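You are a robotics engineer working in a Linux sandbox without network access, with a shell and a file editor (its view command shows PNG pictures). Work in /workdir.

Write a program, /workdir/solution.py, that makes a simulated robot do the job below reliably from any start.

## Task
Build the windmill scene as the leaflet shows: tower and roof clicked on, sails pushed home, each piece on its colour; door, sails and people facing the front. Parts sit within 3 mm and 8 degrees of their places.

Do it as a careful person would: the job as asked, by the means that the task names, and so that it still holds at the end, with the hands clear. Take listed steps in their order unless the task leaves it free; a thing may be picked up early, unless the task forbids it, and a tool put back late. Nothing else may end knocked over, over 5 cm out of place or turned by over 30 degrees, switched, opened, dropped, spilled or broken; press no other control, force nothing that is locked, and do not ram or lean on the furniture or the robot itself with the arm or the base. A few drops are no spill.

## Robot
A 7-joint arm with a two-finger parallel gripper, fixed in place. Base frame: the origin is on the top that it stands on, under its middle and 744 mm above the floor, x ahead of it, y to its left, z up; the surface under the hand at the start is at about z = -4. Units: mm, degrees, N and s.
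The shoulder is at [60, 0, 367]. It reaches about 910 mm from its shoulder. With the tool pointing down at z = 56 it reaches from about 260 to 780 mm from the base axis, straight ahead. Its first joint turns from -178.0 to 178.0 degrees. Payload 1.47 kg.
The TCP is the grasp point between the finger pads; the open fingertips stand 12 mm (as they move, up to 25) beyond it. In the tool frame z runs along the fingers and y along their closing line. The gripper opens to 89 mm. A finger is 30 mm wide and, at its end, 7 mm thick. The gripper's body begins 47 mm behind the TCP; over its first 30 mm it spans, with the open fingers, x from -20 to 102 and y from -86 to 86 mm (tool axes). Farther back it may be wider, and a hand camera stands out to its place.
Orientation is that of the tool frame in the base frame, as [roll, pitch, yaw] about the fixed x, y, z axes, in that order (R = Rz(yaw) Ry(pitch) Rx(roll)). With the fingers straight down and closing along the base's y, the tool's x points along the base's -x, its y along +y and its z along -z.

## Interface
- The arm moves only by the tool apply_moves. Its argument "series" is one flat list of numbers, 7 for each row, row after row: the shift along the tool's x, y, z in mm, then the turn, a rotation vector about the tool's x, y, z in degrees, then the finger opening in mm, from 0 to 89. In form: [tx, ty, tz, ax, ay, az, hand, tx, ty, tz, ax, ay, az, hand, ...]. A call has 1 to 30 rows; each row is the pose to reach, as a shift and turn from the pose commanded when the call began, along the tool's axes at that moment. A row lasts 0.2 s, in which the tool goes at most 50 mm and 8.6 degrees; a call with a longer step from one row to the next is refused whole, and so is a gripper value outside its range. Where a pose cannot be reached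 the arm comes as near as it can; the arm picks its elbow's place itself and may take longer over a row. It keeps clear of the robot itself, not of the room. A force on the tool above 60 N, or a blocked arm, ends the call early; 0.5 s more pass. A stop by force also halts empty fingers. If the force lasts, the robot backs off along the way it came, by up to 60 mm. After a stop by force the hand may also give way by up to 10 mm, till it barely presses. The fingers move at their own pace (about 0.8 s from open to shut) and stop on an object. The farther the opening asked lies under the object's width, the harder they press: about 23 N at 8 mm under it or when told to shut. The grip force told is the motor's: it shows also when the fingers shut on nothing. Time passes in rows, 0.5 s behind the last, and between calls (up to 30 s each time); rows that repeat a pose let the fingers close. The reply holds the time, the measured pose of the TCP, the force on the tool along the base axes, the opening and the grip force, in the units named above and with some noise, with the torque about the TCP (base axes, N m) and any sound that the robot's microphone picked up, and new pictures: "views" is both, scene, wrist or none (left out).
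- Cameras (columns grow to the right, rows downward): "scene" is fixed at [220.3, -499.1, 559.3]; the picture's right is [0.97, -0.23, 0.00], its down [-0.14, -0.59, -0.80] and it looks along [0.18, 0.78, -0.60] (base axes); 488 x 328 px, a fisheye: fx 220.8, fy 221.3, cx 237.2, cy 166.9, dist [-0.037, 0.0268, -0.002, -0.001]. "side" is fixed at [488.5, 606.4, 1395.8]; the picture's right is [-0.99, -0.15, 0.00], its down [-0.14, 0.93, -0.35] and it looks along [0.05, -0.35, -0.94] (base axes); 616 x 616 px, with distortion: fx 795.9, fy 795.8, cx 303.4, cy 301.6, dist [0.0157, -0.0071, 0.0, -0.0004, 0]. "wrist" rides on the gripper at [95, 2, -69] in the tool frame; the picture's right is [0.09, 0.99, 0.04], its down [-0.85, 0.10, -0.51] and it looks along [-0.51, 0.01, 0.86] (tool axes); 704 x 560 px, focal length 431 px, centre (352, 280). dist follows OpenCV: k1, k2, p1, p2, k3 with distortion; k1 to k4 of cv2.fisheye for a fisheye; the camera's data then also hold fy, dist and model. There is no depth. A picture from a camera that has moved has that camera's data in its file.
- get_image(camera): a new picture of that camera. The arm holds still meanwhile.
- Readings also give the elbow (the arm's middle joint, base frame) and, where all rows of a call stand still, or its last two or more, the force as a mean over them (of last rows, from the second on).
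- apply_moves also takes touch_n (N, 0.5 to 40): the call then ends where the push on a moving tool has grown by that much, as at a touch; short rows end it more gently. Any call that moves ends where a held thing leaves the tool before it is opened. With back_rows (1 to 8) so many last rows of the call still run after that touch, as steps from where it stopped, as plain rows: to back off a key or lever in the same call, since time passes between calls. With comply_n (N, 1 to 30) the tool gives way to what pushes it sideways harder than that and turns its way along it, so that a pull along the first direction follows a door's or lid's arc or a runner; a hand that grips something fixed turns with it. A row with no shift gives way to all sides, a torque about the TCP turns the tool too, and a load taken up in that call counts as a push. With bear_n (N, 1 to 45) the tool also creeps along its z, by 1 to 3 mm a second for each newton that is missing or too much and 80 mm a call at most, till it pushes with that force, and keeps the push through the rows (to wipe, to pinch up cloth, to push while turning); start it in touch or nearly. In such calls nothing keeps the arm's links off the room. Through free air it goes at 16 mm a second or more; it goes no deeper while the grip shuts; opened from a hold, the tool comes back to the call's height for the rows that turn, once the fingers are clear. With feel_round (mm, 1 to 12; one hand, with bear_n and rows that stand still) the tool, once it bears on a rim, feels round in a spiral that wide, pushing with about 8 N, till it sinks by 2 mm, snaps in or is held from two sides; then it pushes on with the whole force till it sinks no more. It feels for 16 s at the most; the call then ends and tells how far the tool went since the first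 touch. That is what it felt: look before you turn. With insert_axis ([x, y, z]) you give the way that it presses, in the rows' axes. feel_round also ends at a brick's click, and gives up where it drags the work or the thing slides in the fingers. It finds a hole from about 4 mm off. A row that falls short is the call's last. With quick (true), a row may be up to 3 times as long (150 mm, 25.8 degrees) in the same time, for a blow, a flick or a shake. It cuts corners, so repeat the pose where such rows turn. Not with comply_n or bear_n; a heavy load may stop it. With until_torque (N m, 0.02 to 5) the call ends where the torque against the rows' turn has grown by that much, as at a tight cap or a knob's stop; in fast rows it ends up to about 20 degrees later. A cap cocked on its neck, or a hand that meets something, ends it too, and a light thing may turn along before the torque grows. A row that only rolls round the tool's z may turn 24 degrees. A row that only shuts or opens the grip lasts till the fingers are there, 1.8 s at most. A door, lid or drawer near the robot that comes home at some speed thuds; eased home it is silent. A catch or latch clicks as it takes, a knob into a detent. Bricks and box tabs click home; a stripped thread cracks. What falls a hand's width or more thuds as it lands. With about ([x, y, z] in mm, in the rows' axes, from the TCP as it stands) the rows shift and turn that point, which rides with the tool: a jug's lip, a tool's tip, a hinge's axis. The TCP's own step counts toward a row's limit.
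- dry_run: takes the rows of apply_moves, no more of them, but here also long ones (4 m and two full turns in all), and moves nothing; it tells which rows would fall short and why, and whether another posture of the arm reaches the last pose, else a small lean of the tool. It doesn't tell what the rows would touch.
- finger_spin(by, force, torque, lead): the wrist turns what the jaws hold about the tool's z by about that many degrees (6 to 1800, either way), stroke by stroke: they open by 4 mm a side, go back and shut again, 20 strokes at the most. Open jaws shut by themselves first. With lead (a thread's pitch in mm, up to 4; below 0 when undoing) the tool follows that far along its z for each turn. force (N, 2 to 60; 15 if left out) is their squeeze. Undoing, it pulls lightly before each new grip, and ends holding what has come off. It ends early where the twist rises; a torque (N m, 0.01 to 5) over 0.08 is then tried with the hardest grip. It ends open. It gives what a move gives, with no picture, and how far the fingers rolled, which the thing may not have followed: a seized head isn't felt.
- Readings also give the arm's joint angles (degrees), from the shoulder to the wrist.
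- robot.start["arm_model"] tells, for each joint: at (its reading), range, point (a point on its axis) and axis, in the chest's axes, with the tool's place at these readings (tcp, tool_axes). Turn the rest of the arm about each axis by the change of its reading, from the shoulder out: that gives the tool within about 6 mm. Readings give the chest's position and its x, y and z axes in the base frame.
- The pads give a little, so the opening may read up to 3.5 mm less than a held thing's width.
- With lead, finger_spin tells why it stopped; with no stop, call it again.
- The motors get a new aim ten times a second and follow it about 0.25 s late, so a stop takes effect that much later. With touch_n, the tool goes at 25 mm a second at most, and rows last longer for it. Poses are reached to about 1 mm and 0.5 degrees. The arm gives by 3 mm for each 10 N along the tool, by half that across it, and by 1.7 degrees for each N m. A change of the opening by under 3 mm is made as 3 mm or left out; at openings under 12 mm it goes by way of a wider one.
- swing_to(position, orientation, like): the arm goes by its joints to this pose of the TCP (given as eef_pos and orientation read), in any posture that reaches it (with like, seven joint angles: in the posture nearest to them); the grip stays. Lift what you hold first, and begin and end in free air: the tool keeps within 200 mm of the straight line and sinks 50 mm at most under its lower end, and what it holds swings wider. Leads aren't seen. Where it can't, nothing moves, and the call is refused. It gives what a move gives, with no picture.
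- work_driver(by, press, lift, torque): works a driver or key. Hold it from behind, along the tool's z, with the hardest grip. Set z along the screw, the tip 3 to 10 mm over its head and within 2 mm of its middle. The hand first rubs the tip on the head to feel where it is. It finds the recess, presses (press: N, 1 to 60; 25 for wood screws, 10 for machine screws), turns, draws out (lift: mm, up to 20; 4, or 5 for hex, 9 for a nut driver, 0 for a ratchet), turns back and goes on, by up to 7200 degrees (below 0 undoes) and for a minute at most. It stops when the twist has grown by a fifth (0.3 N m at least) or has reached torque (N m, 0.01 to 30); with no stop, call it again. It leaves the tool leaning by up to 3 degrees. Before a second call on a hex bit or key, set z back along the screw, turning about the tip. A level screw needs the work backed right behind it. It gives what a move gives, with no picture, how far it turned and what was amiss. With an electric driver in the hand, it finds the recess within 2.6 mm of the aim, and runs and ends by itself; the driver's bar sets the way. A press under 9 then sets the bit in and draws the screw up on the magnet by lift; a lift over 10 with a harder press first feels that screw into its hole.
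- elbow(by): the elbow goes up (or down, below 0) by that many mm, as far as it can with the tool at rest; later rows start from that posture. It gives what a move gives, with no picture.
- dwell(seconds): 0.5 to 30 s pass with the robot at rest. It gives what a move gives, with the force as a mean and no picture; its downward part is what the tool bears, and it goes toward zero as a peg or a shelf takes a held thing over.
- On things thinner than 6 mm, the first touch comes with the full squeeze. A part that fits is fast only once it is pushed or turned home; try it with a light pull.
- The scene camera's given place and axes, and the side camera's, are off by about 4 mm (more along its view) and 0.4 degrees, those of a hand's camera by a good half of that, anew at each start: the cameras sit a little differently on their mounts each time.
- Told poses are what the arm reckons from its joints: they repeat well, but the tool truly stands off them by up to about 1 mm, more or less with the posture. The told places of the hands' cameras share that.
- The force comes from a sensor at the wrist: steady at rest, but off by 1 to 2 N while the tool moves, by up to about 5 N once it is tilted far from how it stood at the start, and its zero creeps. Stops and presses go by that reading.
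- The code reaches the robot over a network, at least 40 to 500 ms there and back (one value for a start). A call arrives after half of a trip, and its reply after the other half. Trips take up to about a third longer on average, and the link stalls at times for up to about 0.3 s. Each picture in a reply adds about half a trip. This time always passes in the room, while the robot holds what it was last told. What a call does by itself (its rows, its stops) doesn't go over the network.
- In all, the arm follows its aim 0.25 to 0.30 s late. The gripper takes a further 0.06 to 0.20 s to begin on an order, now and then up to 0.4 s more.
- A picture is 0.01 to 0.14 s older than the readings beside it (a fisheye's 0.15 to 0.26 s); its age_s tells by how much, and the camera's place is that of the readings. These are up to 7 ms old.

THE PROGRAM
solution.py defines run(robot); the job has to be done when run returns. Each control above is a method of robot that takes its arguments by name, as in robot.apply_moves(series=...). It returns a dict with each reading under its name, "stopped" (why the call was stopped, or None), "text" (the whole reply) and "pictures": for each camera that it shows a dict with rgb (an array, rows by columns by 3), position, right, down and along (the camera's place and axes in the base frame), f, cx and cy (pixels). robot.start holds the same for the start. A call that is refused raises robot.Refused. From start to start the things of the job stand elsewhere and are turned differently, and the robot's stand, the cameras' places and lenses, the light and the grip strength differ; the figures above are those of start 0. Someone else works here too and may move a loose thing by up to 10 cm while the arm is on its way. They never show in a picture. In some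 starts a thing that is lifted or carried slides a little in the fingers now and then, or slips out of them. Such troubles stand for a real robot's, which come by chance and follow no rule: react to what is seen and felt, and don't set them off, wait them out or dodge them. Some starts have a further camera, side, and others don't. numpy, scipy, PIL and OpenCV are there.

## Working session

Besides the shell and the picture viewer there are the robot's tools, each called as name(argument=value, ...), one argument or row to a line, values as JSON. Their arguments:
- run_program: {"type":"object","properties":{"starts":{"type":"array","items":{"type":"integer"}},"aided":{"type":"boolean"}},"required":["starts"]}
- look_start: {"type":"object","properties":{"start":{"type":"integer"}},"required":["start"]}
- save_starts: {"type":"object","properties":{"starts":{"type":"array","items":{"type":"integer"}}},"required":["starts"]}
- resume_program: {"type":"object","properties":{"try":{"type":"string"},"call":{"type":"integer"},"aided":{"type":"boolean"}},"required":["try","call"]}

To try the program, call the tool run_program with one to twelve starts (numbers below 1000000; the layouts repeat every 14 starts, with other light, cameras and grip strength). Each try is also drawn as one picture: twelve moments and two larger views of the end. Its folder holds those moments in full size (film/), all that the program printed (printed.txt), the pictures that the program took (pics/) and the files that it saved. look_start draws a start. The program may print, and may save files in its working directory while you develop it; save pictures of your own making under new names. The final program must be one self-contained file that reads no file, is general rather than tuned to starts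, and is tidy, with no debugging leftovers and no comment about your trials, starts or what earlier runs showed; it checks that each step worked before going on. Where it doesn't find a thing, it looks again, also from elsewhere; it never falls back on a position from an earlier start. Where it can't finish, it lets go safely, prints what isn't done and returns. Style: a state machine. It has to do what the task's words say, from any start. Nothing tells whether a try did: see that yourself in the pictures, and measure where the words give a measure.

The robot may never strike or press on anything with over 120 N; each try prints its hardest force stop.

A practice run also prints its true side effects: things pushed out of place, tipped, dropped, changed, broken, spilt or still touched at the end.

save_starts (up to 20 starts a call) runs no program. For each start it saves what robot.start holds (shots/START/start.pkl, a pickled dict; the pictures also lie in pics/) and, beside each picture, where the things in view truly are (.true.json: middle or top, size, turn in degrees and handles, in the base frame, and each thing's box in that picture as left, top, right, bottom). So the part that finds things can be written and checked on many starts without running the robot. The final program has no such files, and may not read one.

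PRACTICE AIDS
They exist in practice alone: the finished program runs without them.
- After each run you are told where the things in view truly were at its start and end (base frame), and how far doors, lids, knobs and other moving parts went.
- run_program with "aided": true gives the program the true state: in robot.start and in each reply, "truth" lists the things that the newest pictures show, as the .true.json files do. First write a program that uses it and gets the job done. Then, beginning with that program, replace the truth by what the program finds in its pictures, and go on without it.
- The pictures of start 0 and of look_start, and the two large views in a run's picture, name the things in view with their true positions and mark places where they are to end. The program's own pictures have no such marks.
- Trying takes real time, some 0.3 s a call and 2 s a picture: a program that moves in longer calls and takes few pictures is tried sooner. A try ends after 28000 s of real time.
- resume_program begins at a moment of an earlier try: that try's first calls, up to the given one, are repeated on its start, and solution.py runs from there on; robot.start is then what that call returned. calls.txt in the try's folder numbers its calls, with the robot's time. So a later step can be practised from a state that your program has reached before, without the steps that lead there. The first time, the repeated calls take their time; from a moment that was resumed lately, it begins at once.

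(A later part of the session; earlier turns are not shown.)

```bash
cd /workdir; cat src/40_body.py src/45_arm.py
```

```text
# ---------------------------------------------------------------- the robot's body

WIDE_OPEN = 89
FAR = 30                # gaps beyond this count alike

# Boxes are rows of (x from, x to, y from, y to, z from, z to, radius of the edges) in their link's frame.
HAND = [(-22, 28, -53, 53, -85, -47, 6), (-38, 38, -53, 53, -155, -85, 16), (-57, -30, -16, 16, -124, -83, 2),
        (70, 113, -24, 22, -106, -57, 8), (30, 85, -12, 12, -135, -90, 8), (-20, 20, -62, 0, -185, -150, 8),
        (-42, 42, -42, 42, -310, -115, 40)]
UPPER_ARM = [(-60, 60, -60, 60, -300, 0, 58), (-10, 110, -100, 100, -60, 60, 55)]
FOREARM = [(-50, 50, -75, 116, -60, 50, 35), (-50, 50, -50, 116, -330, 0, 45)]
WRIST = [(-120, 50, -70, 60, -50, 50, 45)]


def fingertip(opening):
    """How far the fingertips stand beyond the TCP: the fingers swing on links of 55 mm."""
    return np.sqrt(55 ** 2 - (opening / 2 - 8.9) ** 2) - 30.5


def finger_boxes(opening):
    inner, tip = opening / 2, fingertip(opening)
    spans = [(0, 7.5, -10, 0), (0, 14.5, -45, -10), (2, 25, -58, -36), (0, 41, -100, -50)]
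    return [(-16, 16, *sorted((side * (inner + a), side * (inner + b))), tip + back, tip + front, 2)
            for side in (-1, 1) for a, b, back, front in spans]


def box_gaps(points, boxes):
    """Distances of points from boxes, negative inside."""
    radius = boxes[..., 6]
    beyond = np.maximum(boxes[..., 0:6:2] - points, points - boxes[..., 1:6:2]) + radius[..., None]
    outside = np.maximum(beyond, 0)
    return np.sqrt(np.einsum("...i,...i", outside, outside)) - radius


def box_corners(box):
    return np.array(list(product(box[0:2], box[2:4], box[4:6])), float)


def lattice(*spans):
    """All points of a grid; each span is (from, to, step)."""
    axes = [np.linspace(a, b, 1 + int(np.ceil((b - a) / step))) for a, b, step in spans]
    return np.stack(np.meshgrid(*axes, indexing="ij"), -1).reshape(-1, len(spans))


def column(middle, radius, top):
    angle, height = lattice((0, 360, 700 / radius), (0, top, 14)).T
    return np.add(middle, radius * heading(angle) + height[:, None] * Z)


# The robot's own stand: its plate, the foot under it and the mast behind.
PLATE = (-145, 144, -131, 226, 76, 104)
STAND = np.vstack([lattice((*PLATE[0:2], 9), (*PLATE[2:4], 9), (*PLATE[4:6], 28)),
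                   column((0, 0, 0), 116, 76), column((-108, 178, 0), 45, 900)])


class Obstacles:
    """Points that the robot has to keep clear of, in bundles of neighbours, and the table top."""

    def __init__(self, clouds, table):
        points = np.vstack(clouds).astype(np.float32)
        points = np.resize(points, (1, 2 ** int(np.ceil(np.log2(len(points)))), 3))
        while points.shape[1] > 32:
            widest = np.ptp(points, axis=1).argmax(1)
            order = np.take_along_axis(points, widest[:, None, None], 2).argsort(1)
            points = np.take_along_axis(points, order, 1).reshape(2 * len(points), -1, 3)
        self.points, self.table = points, table
        self.middles = (points.max(1) + points.min(1)) / 2
        self.radii = norm(points - self.middles[:, None]).max(1)

    def gaps(self, poses, boxes):
        """How near a link's boxes come to anything, for each of the link's poses."""
        poses, boxes = np.float32(poses), np.float32(boxes)
        if len(poses) > 100:
            return np.concatenate([self.gaps(some, boxes) for some in np.array_split(poses, 2)])
        core = boxes[:, :6].reshape(-1, 3, 2) + boxes[:, 6, None, None] * [1, -1]
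        lowest = (poses[:, None, 2, :3, None] * core).min(3).sum(2) - boxes[:, 6]
        gaps = np.minimum(lowest.min(1) + poses[:, 2, 3] - self.table, FAR)
        axes, places = poses[:, :3, :3], origin(poses)[:, None]
        middles = (self.middles - places) @ axes
        whole = np.where([1, 0, 1, 0, 1, 0, 1], boxes.min(0), boxes.max(0))
        pose, bundle = np.nonzero(box_gaps(middles, whole) - self.radii < gaps[:, None])
        rough = box_gaps(middles[pose, bundle][:, None], boxes)
        np.minimum.at(gaps, pose, rough.min(1) + self.radii[bundle])
        pair, box = np.nonzero(rough - self.radii[bundle, None] < gaps[pose, None])
        pose, bundle = pose[pair], bundle[pair]
        fine = box_gaps((self.points[bundle] - places[pose]) @ axes[pose], boxes[box, None])
        np.minimum.at(gaps, pose, fine.min(1))
        return gaps


def pose_in(reading):
    pose = shift(reading["eef_pos"])
    pose[:3, :3] = Rotation.from_euler("xyz", reading["orientation"], degrees=True).as_matrix()
    return pose


class Chain:
    """The arm's joints.  Every method takes and gives many postures or poses at once."""

    def __init__(self, start):
        model = start["arm_model"]
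        self.at, self.limits = np.array(model["at"]), np.array(model["range"]).T
        self.shoulder = np.add(model["point"][0], start["chest position"])
        self.points = np.add(model["point"], start["chest position"])
        self.axes = unit(model["axis"])
        self.crosses = np.cross(np.eye(3), self.axes[:, None])
        self.tool = pose_in(start)
        self.links = [(joint, self.frame(*axes), boxes) for joint, axes, boxes in
                      [(2, (2, 3, 2), UPPER_ARM), (4, (5, 5, 4), FOREARM), (5, (5, 5, 6), WRIST)]]

    def frame(self, point, y, z):
        frame = shift(self.points[point])
        frame[:3, :3] = np.stack([np.cross(self.axes[y], self.axes[z]), self.axes[y], self.axes[z]], 1)
        return frame

    def motions(self, joints):
        """How each link is moved from where it is at the start."""
        angle = np.radians(joints - self.at)[..., None, None]
        own = np.tile(np.eye(4), angle.shape)
        own[..., :3, :3] += np.sin(angle) * self.crosses + (1 - np.cos(angle)) * (self.crosses @ self.crosses)
        own[..., :3, 3] = self.points - np.einsum("njab,jb->nja", own[..., :3, :3], self.points)
        for joint in range(1, 7):
            own[:, joint] = own[:, joint - 1] @ own[:, joint]
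        return own

    def poses(self, joints):
        return self.motions(joints)[:, 6] @ self.tool

    def jacobians(self, joints):
        """The tool's poses, and how the joints move it; 5 mm count as much as a degree."""
        motions = self.motions(joints)
        tool = motions[:, 6] @ self.tool
        axes = np.einsum("njab,jb->nja", motions[..., :3, :3], self.axes)
        points = np.einsum("njab,jb->nja", motions[..., :3, :3], self.points) + origin(motions)
        sweep = np.radians(np.cross(axes, origin(tool)[:, None] - points)) / 5
        return tool, np.concatenate([sweep, axes], 2).swapaxes(1, 2)

    def plain_postures(self, goals):
        """First guesses: the arm in one plane, elbow up, with its last joint turned to suit."""
        joints = np.tile([0.0, 10, 0, 115, 0, 45, 0], (len(goals), 1))
        joints[:, 0] = bearing(origin(goals) - 150 * goals[:, :3, 2] - self.shoulder)
        tool = self.poses(joints)
        tool = swivel(tool[:, :3, 2], goals[:, :3, 2]) @ tool
        joints[:, 6] = turn_of(inverse(tool) @ goals)[:, 2]
        return joints

    def solve(self, goals, like=None, rounds=20):
        """Postures that come as near as they can to the goals, and how awkward each is (infinite if short)."""
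        joints = self.plain_postures(goals) if like is None else np.array(like, float)
        for left in range(rounds, -1, -1):
            tool, jacobian = self.jacobians(joints)
            error = np.hstack([(origin(goals) - origin(tool)) / 5, turn_of(goals @ inverse(tool))])
            square = jacobian @ jacobian.swapaxes(1, 2)
            if left:
                wish = -joints * [0, 0, 0.5, 0, 0.25, 0, 0]
                wish[:, 6] = np.clip(joints[:, 6], -155, 155) - joints[:, 6]
                wish *= like is None and left > 4
                rest = error - np.einsum("nij,nj->ni", jacobian, wish)
                step = wish + (np.linalg.solve(square + 2e-3 * np.eye(6), rest[..., None]) * jacobian).sum(1)
                joints += step / np.maximum(1, abs(step).max(1, keepdims=True) / 20)
                if like is None:
                    joints[:, 6] = wrap(joints[:, 6])
                joints[:, 3] = np.maximum(joints[:, 3], 27)
        slack = np.minimum(joints - self.limits[0], self.limits[1] - joints).min(1)
        agility = np.sqrt(abs(np.linalg.eigvalsh(square)[:, 0]))
        strain = (8 / np.maximum(slack, 1)) ** 2 + (0.1 / (agility + 1e-3)) ** 2 + (joints[:, 2] / 60) ** 2
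        return joints, np.where((norm(error) < 0.15) & (slack > 3), strain, np.inf)

    def gaps(self, joints, obstacles):
        """How near the arm's links come to anything in each posture."""
        motions = self.motions(joints)
        return np.min([obstacles.gaps(motions[:, joint] @ frame, boxes) for joint, frame, boxes in self.links], 0)

# ---------------------------------------------------------------- moving

BRISK, CAREFUL, CREEP = 120, 25, 6      # speeds in mm a second
ROW_TIME = 0.2
CRUISE_HEIGHTS = (135, 190, 250, 320, 400)
ROUTE_GAP = 22

Load = namedtuple("Load", "pose boxes")     # a held part, in the tool's frame


class Setback(Exception):
    """A step did not work out; the robot has to look again."""


class Arm:
    """Moves the robot, and keeps its latest readings."""

    def __init__(self, robot):
        self.robot, self.chain = robot, Chain(robot.start)
        self.opening, self.load = WIDE_OPEN, None
        self.read(robot.start)
        self.aim = self.pose

    def read(self, reading):
        self.pose, self.joints = pose_in(reading), np.array(reading["joint angles"], float)
        self.width, self.squeeze = reading["grip_width"], reading["gripper_force"]
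        self.force = np.array(reading.get("mean force", reading["contact_force"]), float)
        self.stopped, self.heard = reading["stopped"], str(reading.get("heard", ""))

    def slide(self, goal, speed=BRISK, rest=0, touch=None):
        """Moves the tool straight to a pose.  Tells whether it got there without being stopped."""
        start, way = self.aim, inverse(self.aim) @ goal
        whole = np.r_[origin(way), turn_of(way)]
        count = int(np.ceil(max(min(norm(whole[:3]) / speed / ROW_TIME, 30 - rest), norm(whole[3:]) / 8, 1)))
        rows = [np.r_[whole * min(row / count, 1), self.opening] for row in range(1, count + rest + 1)]
        guard = {"touch_n": touch} if touch else {}
        self.read(self.robot.apply_moves(series=np.ravel(rows).tolist(), **guard))
        if self.stopped and "row's line" in self.stopped:
            got = origin(inverse(start) @ self.pose) @ whole[:3] / max(whole[:3] @ whole[:3], 1e-9)
            self.aim = start @ shift(got * whole[:3]) @ turn(whole[3:], np.clip(got, 0, 1))
        else:
            self.aim = self.pose if self.stopped else goal
        return not self.stopped

    def move_by(self, offset, speed=BRISK, rest=0, touch=None):
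        return self.slide(shift(offset) @ self.aim, speed, rest, touch)

    def set_fingers(self, opening):
        if opening != self.opening:
            self.opening = opening
            self.slide(self.aim, rest=1)

    def swing(self, joints, goal=None):
        """Turns the joints straight to a posture, in stages short enough to be predictable."""
        count = 1 + int(abs(joints - self.joints)[:6].max() / 55)
        stages = np.linspace(self.joints, joints, count + 1)[1:]
        poses = self.chain.poses(stages)
        if goal is not None:
            poses[-1] = goal
        for stage, pose in zip(stages, poses):
            angles = Rotation.from_matrix(pose[:3, :3]).as_euler("xyz", degrees=True)
            try:
                self.read(self.robot.swing_to(position=origin(pose).tolist(), orientation=angles.tolist(),
                                              like=stage.tolist()))
            except self.robot.Refused as refusal:
                raise Setback(f"a swing was refused: {refusal}")
            self.aim = self.pose if self.stopped else pose
            if self.stopped:
                raise Setback(self.stopped)

    def hand_gaps(self, poses, obstacles, opening, load=None):
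        gaps = obstacles.gaps(poses, HAND + finger_boxes(opening))
        return np.minimum(gaps, obstacles.gaps(poses @ load.pose, load.boxes)) if load else gaps

    def lifted(self, joints, height):
        """A posture like this one in which the hand and its load are at least so high."""
        pose = self.chain.poses(joints[None])[0]
        solids = [(pose, HAND + finger_boxes(self.width))]
        if self.load:
            solids.append((pose @ self.load.pose, self.load.boxes))
        rise = height - min(carry(frame, box_corners(box))[:, 2].min() for frame, boxes in solids for box in boxes)
        if rise < 12:
            return joints
        inward = -unit((origin(pose) - self.chain.shoulder) * [1, 1, 0])
        goals = shift(rise * (Z + np.outer([0, 0.25, -0.25, 0.5, -0.5, 1], inward))) @ pose
        postures, strain = self.chain.solve(goals, np.tile(joints, (len(goals), 1)))
        return postures[np.argmax(strain < 12)] if (strain < 12).any() else joints

    def route_slack(self, route, obstacles):
        """By how much a route keeps farther from things than it must; near its ends it may pass closer."""
        levers = [14, 14, 9, 11, 5, 5, 2]       # mm that a degree of each joint can move the hand
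        legs = [np.linspace(a, b, 2 + int(norm((b - a) * levers) / 14)) for a, b in zip(route, route[1:])]
        joints = np.vstack(legs)
        poses = self.chain.poses(joints)
        gaps = np.minimum(self.hand_gaps(poses, obstacles, self.width, self.load), self.chain.gaps(joints, obstacles))
        allowed = [min(0.7 * gaps[end], gaps[end] - 1) + 0.12 * norm(origin(poses) - origin(poses[end]))
                   for end in (0, -1)]
        return (gaps - np.minimum(np.minimum(*allowed), ROUTE_GAP)).min()

    def route_to(self, joints, obstacles):
        """The postures on a clear way up, across and down to a posture, or None."""
        ends = (self.joints, joints)
        for height in CRUISE_HEIGHTS:
            up, down = (self.lifted(end, obstacles.table + height) for end in ends)
            if self.route_slack([self.joints, up, down, joints], obstacles) >= 0:
                return [up, down, joints]
        tucked = [np.array([end[0], -15, 0, 105, 0, 60, end[6]]) for end in ends]
        route = [up, *tucked, down, joints]
        return route if self.route_slack([self.joints, *route], obstacles) >= 0 else None

    def travel(self, goal, joints, obstacles):
        """Takes the tool to a pose in the given posture.  Tells whether there was a clear way."""
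        route = self.route_to(joints, obstacles)
        if route is None:
            return False
        for posture in route[:-1]:
            if abs(posture - self.joints).max() > 0.5 and posture is not joints:
                self.swing(posture)
        self.swing(joints, goal)
        return True
```

```bash
cd /workdir; cat exp/kit_dev.py exp/vis_dev.py exp/e6.py
```

```text
def figure_skins(coat, legs, hat, brim, *load):
    """A clay figure: a man, or without legs a woman, with a load in the hands."""
    skins = [lathe(coat, (0, 0), (7.5, 0), (8, 0.6), (8, 4.5), (7.4, 5), (0, 5))]
    if legs:
        skins += [lathe(legs, (~2.6, 5), (~2.4, 15.4), at=(side * ~3.1, 0, 0)) for side in (-1, 1)]
        skins += [lathe(coat, (0, 15.4), (~6.7, ~15.6), (~6.2, 22), (~6.1, ~30.3), (3.2, ~33.7))]
    else:
        skins += [lathe(coat, (~6.9, 5), (~6.8, 16), (~5.5, 22), (~5.7, ~30.3), (3.2, ~33.7)),
                  lathe("linen", (~7.2, ~8.4), (~7.1, 16), (~6.3, 20.5), arc=~43.2)]
    skins += [lathe("skin", (~2.7, 33.4), (~3.5, 35.0), (3.8, 38), hat, (brim, ~37.9), (brim, ~38.7),
                    (~3.5, 38.8), (~2.9, ~42.1), (0, 42))]
    for side in (-1, 1):
        elbow, hand = (side * ~5.9, ~-2.8, ~24.0), (side * ~3.4, ~-6.2, ~23.3)
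        skins += [rod(coat, (side * ~5.3, 0, 29.5), elbow, 1.8), rod(coat, elbow, hand, 1.6),
                  lathe("skin", (0, -1.8), (1.6, -0.8), (1.6, 0.8), (0, 1.8), at=hand)]
    return skins + [lathe(*load, at=(0, ~-7.3, 0))]


def hill_skins():
    quarter = np.linspace(0, 90, 7)
    corner = ~9.3
    long, wide = 100 - corner, ~47.8 - corner
    rim = [[x, y, 90 * i + a] for i, (x, y) in enumerate([(long, wide), (-long, wide), (-long, -wide), (long, -wide)])
           for a in quarter] + [[long, wide, 360]]
    rim = resampled(np.multiply(rim, [1, 1, 0.1]), 2.5)[0]
    flank = np.array([(0, 0), (0, 3), (0, 6), (0, 9), (0, ~13.8), (~-0.2, 14)])
    grid = (rim * [1, 1, 0])[:, None] + heading(10 * rim[:, 2])[:, None] * (corner + flank[:, :1]) + Z * flank[:, 1:]
    skins = [skin(grid, ["plaster"], True)]
    top, edges = sheet("plaster", (-95, -44, HILL_TOP), 190 * X, 88 * Y, step=0.8)
    hollows = [(SOCKET, "hollow", ~13.6, SOCKET_FLOOR)] + [(at, paint, ~8.4, SPOT_FLOOR) for at, paint in SPOTS.values()]
    for at, paint, radius, floor in hollows:
        top = pick(top, norm(top.middle[:, :2] - at) > radius + 0.7)
        skins.append(lathe("plaster", (radius + 1, HILL_TOP), (radius, HILL_TOP), (radius, floor),
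                           paint, (0, floor), at=(*at, 0)))
    return skins + [(top, pick(edges, slice(0)))]


def tower_skins():
    return [lathe("stone", (0, 0), (~12.7, 0), (~12.9, 0.8), (~12.9, 7), (~17.0, ~7.0), (~15.5, 73), (~10.7, 73),
                  "hollow", (10.5, 65), (0, 65)),
            lathe("door", (~17.2, ~7.6), (~16.8, ~29.1), arc=~20.8),
            lathe("black", (16.3, ~45.7), (16.1, ~54.8), arc=~12.7)]


def roof_skins():
    return [lathe("timber", (0, 0), (~9.8, 0), (~10.0, 0.8), (10, 6), (~15.7, ~6.3), (~15.8, 20.8),
                  "tile", (~17.6, ~21.3), (~17.6, ~21.5), (~0.8, ~40.6), (0, 41)),
            lathe("brass", (~5.0, 0), (~3.8, 0), "timber", (0, 0), at=(0, ~-15.9, ~13.7), axis=-Y, step=0.8)]


def sails_skins():
    skins = [lathe("axle", (0, 0), (~3.2, 0), (~3.3, 22), "knob", (~4.8, ~22.2), (~4.5, 26), (~5.7, ~26.3), (~5.6, ~39.5),
                   (~2.6, 42), (0, 42))]
    for angle in range(45, 360, 90):
        out, side = heading(angle), heading(angle + 90)
        spar = ~28.7
        root = ~15.1
        skins += [rod("spar", 5 * out + spar * Z, ~47.8 * out + spar * Z, ~1.3),
                  sheet("cloth", root * out + 1.2 * side + ~28.5 * Z, (~48.3 - root) * out, ~11.8 * side + ~-0.2 * Z)]
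    return skins


HILL_TOP, SPOT_FLOOR, SOCKET_FLOOR = 14, ~9.8, 6
SOCKET = (~-36.5, ~20.5)
SPOTS = {
    "left cypress": ((~-81.0, ~29.3), "green spot"), "right cypress": ((~80.9, ~29.4), "green spot"),
    "shepherd": ((~10.5, ~29.4), "brown"), "drummer": ((~45.7, ~29.3), "red"),
    "sack": ((~-81.0, ~-29.1), "yellow"), "well": ((~65.6, ~-1.1), "slate"),
    "miller": ((~10.5, ~-29.3), "white"), "lavender seller": ((~45.7, ~-29.3), "purple"), "water carrier": ((~80.8, ~-29.3), "blue"),
}
SKINS = {
    "hill": hill_skins, "tower": tower_skins, "roof": roof_skins, "sails": sails_skins,
    "cypress": lambda: [lathe("green spot", (0, 0), (7.5, 0), (8, 0.6), (8, 4.5), (7.4, 5), (2.4, 5), "timber", (2.4, 8), "green", (~4.0, ~8.0),
                              (~7.2, ~13.8), (~7.8, ~27.8), (~6.8, ~43.4), (~3.5, ~57.1), (~0.6, ~65.3), (0, 65.6))],
    "sack": lambda: [lathe("yellow", (0, 0), (7.5, 0), (8, 0.6), (8, 4.5), (7.2, 5), (~7.5, 8), (~7.5, ~17.4), (~3.0, ~22.6), (~4.7, ~26.8), (0, 27))],
    "well": lambda: [lathe("slate", (0, 0), (7.5, 0), (~7.9, 0.6), (~7.8, ~17.1), (7.3, ~17.4), (~5.8, 17.5), (5.7, ~15.9), "water", (0, 15.5))],
    "miller": lambda: figure_skins("white", "grey", "white", ~3.9, "bread", (0, ~17.0), (~1.7, 18), (~3.0, 21), (~1.8, 25.5), (0, ~26.6)),
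    "shepherd": lambda: figure_skins("brown", "slate", "felt", ~5.9, "white", (0, ~18.0), (~1.9, 19), (~3.3, 22), (~2.3, 24.5), (0, ~25.4)),
    "drummer": lambda: figure_skins("red", "linen", "black", ~5.5, "blue", (0, 15), (~3.0, ~16.2), (~3.1, ~21.5), "linen", (3.6, ~22.0), (0, 22)),
    "lavender seller": lambda: figure_skins("purple", None, "straw", ~6.4, "bread", (0, 16.5), (~2.3, ~18.0), (~2.9, ~22.0),
                                            "lilac", (~3.2, 23.5), (~3.0, 25.5), (0, ~26.5)),
    "water carrier": lambda: figure_skins("blue", None, "white", ~4.1, "jug", (0, 17), (~1.7, ~17.4), (~3.1, ~20.8), (~1.4, 24.5), (~1.9, ~26.2), (0, 26.5)),
}
class View:
    def __init__(self, picture, fix=np.eye(4), gain=None):
        self.told = shift(picture["position"])
        self.told[:3, :3] = Rotation.from_matrix(np.stack([picture[k] for k in ("right", "down", "along")], 1)).as_matrix()
        self.focal, self.centre = picture["f"], np.array([picture["cx"], picture["cy"]])-0.5
        self.pose = self.told @ fix
        self.rgb = picture["rgb"].astype(np.float32)*(1 if gain is None else gain)
        self.free = np.ones(self.rgb.shape[:2], np.uint8)
    def pixels(self, points, pose=None):
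        local = carry(inverse(self.pose if pose is None else pose), points)
        return self.centre + self.focal * local[..., :2] / np.maximum(local[..., 2:], 1)
    def shows(self, px):
        i = np.round(px).astype(int); h, w = self.free.shape
        ok = (i[..., 0] > 3) & (i[..., 0] < w - 4) & (i[..., 1] > 3) & (i[..., 1] < h - 4)
        return ok & (self.free[np.clip(i[..., 1], 0, h - 1), np.clip(i[..., 0], 0, w - 1)] > 0)

Matches = namedtuple("Matches", "index pixel normal weight")

def match_outline(view, shape, frame, reach):
    """For each outline edge in view, the best fitting change of colour within reach pixels of it."""
    index, left, right = shape.outline_seen(carry(inverse(frame), origin(view.pose)))
    middle, tangent = shape.edges.middle[index], shape.edges.tangent[index]
    pixel = view.pixels(carry(frame, middle))
    run = view.pixels(carry(frame, middle + tangent / 2)) - view.pixels(carry(frame, middle - tangent / 2))
    normal = unit(run)[:, ::-1] * [-1, 1]
    ok = view.shows(pixel) & (norm(run) > 0.2)
    index, left, right, pixel, run, normal = (a[ok] for a in (index, left, right, pixel, run, normal))
    if not len(index):
        return Matches(index, pixel, normal, np.zeros(0))
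    steps = np.arange(-reach - 2, reach + 2.1, 0.5)
    line = pixel[:, None] + steps[:, None] * normal[:, None]
    colour = np.mean([cv2.remap(view.rgb, np.float32(line + k * unit(run)[:, None]), None, cv2.INTER_LINEAR)
                      for k in (-1, 0, 1)], 0)
    change = colour[:, 5:-1] - colour[:, 1:-5]
    grey = change.mean(2, keepdims=True)
    slope = norm(0.6 * grey + 1.5 * (change - grey))
    before, here, after = slope[:, :-2], slope[:, 1:-1], slope[:, 2:]
    contrast = here / (colour[:, 4:-4].mean(2) + 25)
    code = colour_code(colour)
    agreement = 0
    for paint, own, other in ((left, code[:, :-8], code[:, 8:]), (right, code[:, 8:], code[:, :-8])):
        agreement = agreement + LIKENESS[paint[:, None], own] * (1 - 0.8 * LIKENESS[paint[:, None], other])
    agreement /= ((left >= 0).astype(int) + (right >= 0))[:, None]
    merit = (here >= before) * (here > after) * contrast ** 2 / (contrast ** 2 + 0.12 ** 2) * np.sqrt(0.02 + agreement)
    row, best = np.arange(len(index)), (merit * np.exp(-0.5 * (steps[4:-4] / reach) ** 2)).argmax(1)
    before, here, after = before[row, best], here[row, best], after[row, best]
    fine = np.clip(0.25 * (after - before) / np.maximum(2 * here - before - after, 1e-6), -0.25, 0.25)
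    found = pixel + (steps[4:-4][best] + fine)[:, None] * normal
    return Matches(index, found, normal, merit[row, best] * np.minimum(norm(run), 3) / 3)
import sys,pickle,time
sys.path.insert(0,'/workdir/tools')
def run(robot):
    sys.stdout=open('log.txt','w',buffering=1); t0=time.time(); print(t0)
    np.set_printoptions(suppress=True,precision=1,linewidth=200)
    arm=Arm(robot); recs=[]; T={}
    def campose(p):
        P=shift(p['position']); P[:3,:3]=Rotation.from_matrix(np.stack([p[k] for k in ("right","down","along")],1)).as_matrix(); return P
    mount=inverse(arm.pose)@campose(robot.start['pictures']['wrist'])
    def note(tr):
        for t in tr or []:
            if 'centre' not in t: continue
            k=t['name']
            if not any(w in k for w in ('figure','mill ','sail','sack','well','hill')): k+=str(np.round(np.array(t['centre'])/30))
            T[k]=t
    note(robot.start['truth'])
    def pic(tag):
        r=robot.get_image(camera='wrist'); p=dict(r['pictures']['wrist']); note(r['truth'])
        p['png']=cv2.imencode('.png',p.pop('rgb'))[1]
        p.update(tag=tag,tool=arm.pose,w=arm.width,truth=r['truth']); recs.append(p)
    def obst():
        cl=[STAND]
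        for t in T.values():
            sz=np.array(t['size']); c=np.array(t['centre'])
            if 'leaflet' in t['name']:
                u,v=lattice((-sz[0]/2,sz[0]/2,12),(-.5,.5,.03)).T; pts=np.c_[u,v*sz[1],v*sz[2]]
                if norm(c[:2])<800: pts=np.vstack([pts,lattice((-700,700,25),(sz[1]/2+20,sz[1]/2+20,1),(-100,500,25))])
            else:
                if 'tower' in t['name']: sz=sz[::-1]
                pts=lattice(*[(-a/2,a/2,12) for a in sz])
            cl.append(carry(shift(c)@turn(Z,t['yaw']),pts))
        return Obstacles(cl,0)
    O=Obstacles([STAND],150)
    out=origin(arm.pose)-arm.chain.shoulder
    arm.move_by(-unit(out*[1,1,0])*max(0,norm(out[:2])-380)+Z*(400-arm.pose[2,3]))
    def facing(az,tilt): return turn(Z,az)@turn(Y,-np.asarray(tilt,float))@turn(X,180)
    ring=[(az,400,10,0) for az in range(-100,101,40)]+[(az,470,0,150) for az in range(95,-116,-30)]
    for az,r,tilt,spin in ring:
        G=shift([60,0,380]+r*heading(az))@facing(az,tilt)@turn(Z,spin)
        q,c=arm.chain.solve(G[None]); ok=arm.travel(G,q[0],O); print('survey',az,ok,q[0],c,arm.joints-q[0]); pic('survey')
    def look(target,dists,els,taken,tag,O):
        az,el,d,flip=lattice((0,330,30),(*els,12),(*dists,40),(0,1,1)).T
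        R=facing(az+180*(1-flip),np.where(flip,121-el,el-59))
        eye=target-rotate(R,mount[:3,2])*d[:,None]; G=shift(eye-rotate(R,origin(mount)))@R
        q,c=arm.chain.solve(G); gap=np.minimum(arm.hand_gaps(G,O,arm.width),arm.chain.gaps(q,O))
        sep=np.min([angle_between(eye-target,e-target) for e in taken]+[np.full(len(az),70.)],0)
        cost=c+np.where(gap<20,np.inf,0)-sep/10+d/80+abs(q-arm.joints).max(1)/100+flip*(121-el)/40
        for i in np.argsort(cost)[:6]:
            try:
                if np.isfinite(cost[i]) and arm.travel(G[i],q[i],O):
                    print(tag,az[i],el[i],d[i],flip[i],q[i],arm.joints-q[i],origin(arm.pose)-origin(G[i]),'%.0f'%(time.time()-t0)); taken.append(eye[i]); pic(tag); return
            except Setback as e: print('SETBACK',e,q[i])
        print('NOLOOK',tag)
    hill=T['plaster hill']; taken=[]
    for dists,els in [((260,300),(60,84)),((280,320),(35,47)),((280,320),(35,47)),((170,210),(59,71)),((170,210),(47,59))]:
        look(np.array(hill['centre']),dists,els,taken,'hill',obst())
    for k in list(T):
        if any(w in k for w in ('figure','mill ','sail c','clay')):
            taken=[]
            for n in range(2): look(np.array(T[k]['centre']),(190,270),(35,59),taken,T[k]['name'],obst())
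    pickle.dump(recs,open('recs.pkl','wb')); print('done',time.time()-t0,time.process_time())
```

```bash
cd /workdir; cat tools/fitdims.py tools/mont.py tools/truthdb.py tools/lst.py tools/crops.py
```

```text
import re,sys,pickle,json
sys.path.insert(0,'/workdir/tools')
from ortho import tile
for f in ('src/00_head.py','src/05_paint.py','src/10_shape.py','exp/vis_dev.py'): exec(open('/workdir/'+f).read())
SRC=open('/workdir/exp/kit_dev.py').read()
P0=np.array([float(m) for m in re.findall(r'~(-?[\d.]+)',SRC)])
cnt=iter(range(999)); CODE=compile(re.sub(r'~(-?[\d.]+)',lambda m:f'PP[{next(cnt)}]',SRC),'kit','exec')
class Rec:
    def __init__(s,p): s.p=p; s.used=set()
    def __getitem__(s,i): s.used.add(i); return s.p[i]
def skins(kind,P):
    g=dict(globals()); r=g['PP']=Rec(P); exec(CODE,g)
    if kind!='hill': r.used=set()
    return g['SKINS'][kind](),r.used
def overlay(v,shape,frame,m=None,half=None,size=380):
    idx,l,r=shape.outline_seen(carry(inverse(frame),origin(v.pose))); px=v.pixels(carry(frame,shape.edges.middle[idx]))
    c=(px.max(0)+px.min(0))/2; h=half or (px.max(0)-px.min(0)).max()/2+8; k=size/(2*h)
    A=np.array([[k,0,-k*(c[0]-h)],[0,k,-k*(c[1]-h)]])
    im=cv2.warpAffine((255*np.clip(v.rgb[:,:,::-1]/255,0,1)**.7).astype(np.uint8),A,(size,size),flags=cv2.INTER_CUBIC)
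    for p in px@A[:,:2].T+A[:,2]: cv2.circle(im,(int(p[0]*8),int(p[1]*8)),5,(0,255,255),-1,cv2.LINE_AA,3)
    return im[::-1,::-1]
VO={}
def bundle(objs,fixes,scales,P,reaches,sig=0.5):
    # objs: dict(kind,pose,views,basis(k x 6),start)
    starts=sorted(fixes)
    for reach,dims in reaches:
        kinds={o['kind'] for o in objs}; SH={}; DE={}
        for k in kinds:
            sk,used=skins(k,P); SH[k]=Shape(sk); DE[k]={}
            if dims:
                for i in used:
                    Q=P.copy(); Q[i]+=1e-5; e=joined([s[1] for s in skins(k,Q)[0]]).middle
                    if e.shape==SH[k].edges.middle.shape: DE[k][i]=(e-SH[k].edges.middle)/1e-5
        n=len(P); off={s:n+7*i for i,s in enumerate(starts)}; n+=7*len(starts)
        for o in objs: o['o']=n; n+=len(o['basis'])
        keys=sorted({tuple(origin(v.told)) for o in objs for v in o['views']}); nv=n; vo={k:n+3*i for i,k in enumerate(keys)}; n+=3*len(keys)
        for k in keys: VO.setdefault(k,np.zeros(3))
        rows=[];res=[];wts=[]
        for o in objs:
            sh=SH[o['kind']]; s=scales[o['start']]; fix=fixes[o['start']]
            for v in o['views']:
                key=tuple(origin(v.told)); v.pose=shift(VO[key])@v.told@fix
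                m=match_outline(v,sh,o['pose']@np.diag([s,s,s,1]),reach)
                if not len(m.index): continue
                pts=sh.edges.middle[m.index]
                def f(pts=pts,pose=o['pose'],s=s,fix=fix,t=VO[key]): return dot(v.pixels(carry(pose,pts*s),shift(t)@v.told@fix)-m.pixel,m.normal)
                r=f(); J=np.zeros((len(r),n),np.float32); e=1e-4
                for i,d in DE[o['kind']].items(): J[:,i]=(f(pts=pts+e*d[m.index])-r)/e
                for i in range(6): J[:,off[o['start']]+i]=(f(fix=fix@twisted(np.eye(4),e*np.eye(6)[i],np.zeros(3)))-r)/e
                J[:,off[o['start']]+6]=(f(s=s+e)-r)/e
                for i,b in enumerate(o['basis']): J[:,o['o']+i]=(f(pose=twisted(o['pose'],e*b,origin(o['pose'])))-r)/e
                for i in range(3): J[:,vo[key]+i]=(f(t=VO[key]+e*np.eye(3)[i])-r)/e
                rows.append(J);res.append(r);wts.append(m.weight)
        J=np.vstack(rows); r=np.concatenate(res); w=np.concatenate(wts)
        pr=np.full(n,1e-2); pr[:len(P)]=1/sig**2; g=np.zeros(n); g[:len(P)]=(P-P0)/sig**2
        d=np.zeros(n); pr[nv:]=20; g[nv:]=20*np.concatenate([VO[k] for k in keys])
        for it in range(6):
            rr=r+J@d; ww=w/(1+(rr/(max(.5,reach/(2+it))))**2)
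            d=-np.linalg.solve((J.T*ww)@J+np.diag(pr),(J.T*ww)@r+g)
        print('reach',reach,'n',len(r),'med',np.median(np.abs(rr[w>.2])).round(3))
        P=P+d[:len(P)]
        for k in keys: VO[k]=VO[k]+d[vo[k]:vo[k]+3]
        for s in starts: fixes[s]=fixes[s]@twisted(np.eye(4),d[off[s]:off[s]+6],np.zeros(3)); scales[s]+=d[off[s]+6]
        for o in objs: o['pose']=twisted(o['pose'],d[o['o']:o['o']+len(o['basis'])]@o['basis'],origin(o['pose']))
    return P,SH
def render_src(P,mark=''):
    c=iter(P); return re.sub(r'~(-?[\d.]+)',lambda m:mark+'%.1f'%next(c),SRC)
import sys,cv2,numpy as np
# usage: mont.py out cols scale files...
out,cols,sc=sys.argv[1],int(sys.argv[2]),float(sys.argv[3])
ims=[]
for f in sys.argv[4:]:
    im=cv2.imread(f); im=cv2.resize(im,None,fx=sc,fy=sc,interpolation=cv2.INTER_AREA if sc<1 else cv2.INTER_CUBIC)
    cv2.putText(im,f.split('/')[-1][:-4],(4,16),0,.5,(0,255,255),1); ims.append(im)
h=max(i.shape[0] for i in ims); w=max(i.shape[1] for i in ims)
ims=[cv2.copyMakeBorder(i,0,h-i.shape[0],0,w-i.shape[1],0) for i in ims]
while len(ims)%cols: ims.append(ims[0]*0)
cv2.imwrite(out,np.vstack([np.hstack(ims[i:i+cols]) for i in range(0,len(ims),cols)]))
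import json,glob,os,collections
import numpy as np
def layout(L):
    T=[]
    for d in glob.glob('/workdir/shots/*'):
        s=int(os.path.basename(d))
        if s%14!=L: continue
        for f in glob.glob(d+'/pics/*.true.json'):
            for t in json.load(open(f))['things']:
                if not any(u['name']==t['name'] and np.linalg.norm(np.array(u.get('centre',u.get('top')))-t.get('centre',t.get('top')))<22 for u in T): T.append(t)
    return T
if __name__=='__main__':
    for L in range(14):
        for t in layout(L):
            if not any(w in t['name'] for w in ('figure','clay','mill ','plaster','sail cross')):
                print(L,t)
import json,sys,pickle
for s in map(int,sys.argv[1:]):
    T={}
    for c in ['scene','wrist','side']:
        try: d=json.load(open(f'shots/{s}/pics/000_{c}.true.json'))
        except: continue
        for t in d['things']:
            T[(t['name'],tuple(t['centre']))]=t
    d=pickle.load(open(f'shots/{s}/start.pkl','rb'))
    print('== start',s,d['eef_pos'],list(d['pictures']))
    for k in sorted(T):
        t=T[k]
        print('  %-30s'%t['name'],[int(x) for x in t['centre']],[int(x) for x in t['size']],'yaw',int(t['yaw']),'tilt',t['tilt'],[int(x) for x in t['foot_top_z']], {a:b for a,b in t.items() if a not in('name','centre','size','yaw','tilt','foot_top_z','box')} or '')
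import sys,pickle,cv2,numpy as np
# crops.py pkl out tag half scale cols
P=pickle.load(open(sys.argv[1],'rb')); tags=sys.argv[3].split(','); h=int(sys.argv[4]); sc=float(sys.argv[5]); cols=int(sys.argv[6])
ims=[]
for i,p in enumerate(P):
    if p['tag'] in tags:
        im=p['rgb'][::-1,::-1,::-1]; H,W=im.shape[:2]
        im=im[max(0,H//2-h):H//2+h,max(0,W//2-h):W//2+h]
        im=(255*(im/255.)**0.7).astype(np.uint8)
        im=cv2.resize(im,None,fx=sc,fy=sc,interpolation=cv2.INTER_CUBIC); cv2.putText(im,f'{i} {p["tag"]}',(4,16),0,.5,(0,255,255),1); ims.append(im)
while len(ims)%cols: ims.append(ims[0]*0)
cv2.imwrite(sys.argv[2],np.vstack([np.hstack(ims[i:i+cols]) for i in range(0,len(ims),cols)]))
```

```bash
cd /workdir; cat > tools/recs.py <<'EOF'
import pickle,glob,cv2,numpy as np
def starts():
    return sorted(int(f.split('start')[1].split('/')[0]) for f in glob.glob('/workdir/runs/01[34]_start*/recs.pkl'))
def load(s):
    R=pickle.load(open(sorted(glob.glob(f'/workdir/runs/01[34]_start{s}/recs.pkl'))[-1],'rb'))
    for r in R: r['rgb']=cv2.imdecode(r.pop('png'),1)
    return R
def tile(ims,cols):
    ims=list(ims)
    h=max(i.shape[0] for i in ims); w=max(i.shape[1] for i in ims)
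    ims=[cv2.copyMakeBorder(np.ascontiguousarray(i),0,h-i.shape[0],0,w-i.shape[1],0) for i in ims]
    while len(ims)%cols: ims.append(ims[0]*0)
    return np.vstack([np.hstack(ims[i:i+cols]) for i in range(0,len(ims),cols)])
def lab(im,t):
    im=np.ascontiguousarray(im); cv2.putText(im,str(t),(4,14),0,.45,(0,255,255),1); return im
EOF
python -c "
import sys; sys.path.insert(0,'tools')
from recs import *
print(starts())
R=load(20)
print([r['tag'] for r in R]); print(R[0].keys()); print(R[3]['truth'][:3])
ims=[lab(cv2.resize(r['rgb'][::-1,::-1,::-1],None,fx=.55,fy=.55,interpolation=cv2.INTER_AREA),i) for i,r in enumerate(R[:16])]
cv2.imwrite('tmp/a.png',tile(ims,4))
"
```

```text
[14, 15, 16, 17, 18, 19, 20, 21, 22, 23, 24, 25, 26, 27, 30, 31]
['survey', 'survey', 'survey', 'survey', 'survey', 'survey', 'survey', 'survey', 'survey', 'survey', 'survey', 'survey', 'survey', 'survey', 'hill', 'hill', 'hill', 'hill', 'hill', 'sail cross', 'sail cross', 'clay cypress', 'clay cypress', 'clay cypress', 'clay cypress', 'brown shepherd figure', 'brown shepherd figure', 'red drummer figure', 'red drummer figure', 'clay well', 'clay well', 'clay sack', 'clay sack', 'white miller figure', 'white miller figure', 'purple lavender seller figure', 'purple lavender seller figure', 'blue water carrier figure', 'blue water carrier figure', 'mill tower', 'mill tower', 'mill roof', 'mill roof']
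dict_keys(['position', 'right', 'down', 'along', 'f', 'cx', 'cy', 'age_s', 'tag', 'tool', 'w', 'truth', 'rgb'])
[{'name': 'plaster hill', 'centre': [210.0, 363.0, 9.0], 'size': [350.0, 168.0, 25.0], 'yaw': 173.0, 'tilt': 0, 'foot_top_z': [-3.0, 21.0]}, {'name': 'sail cross', 'centre': [511.0, 649.0, 42.0], 'size': [151.0, 151.0, 74.0], 'yaw': 157.0, 'tilt': 0, 'foot_top_z': [5.0, 79.0]}, {'name': 'clay cypress', 'centre': [444.0, -18.0, 54.0], 'size': [28.0, 28.0, 115.0], 'yaw': -70.0, 'tilt': 0, 'foot_top_z': [-3.0, 112.0]}]
```

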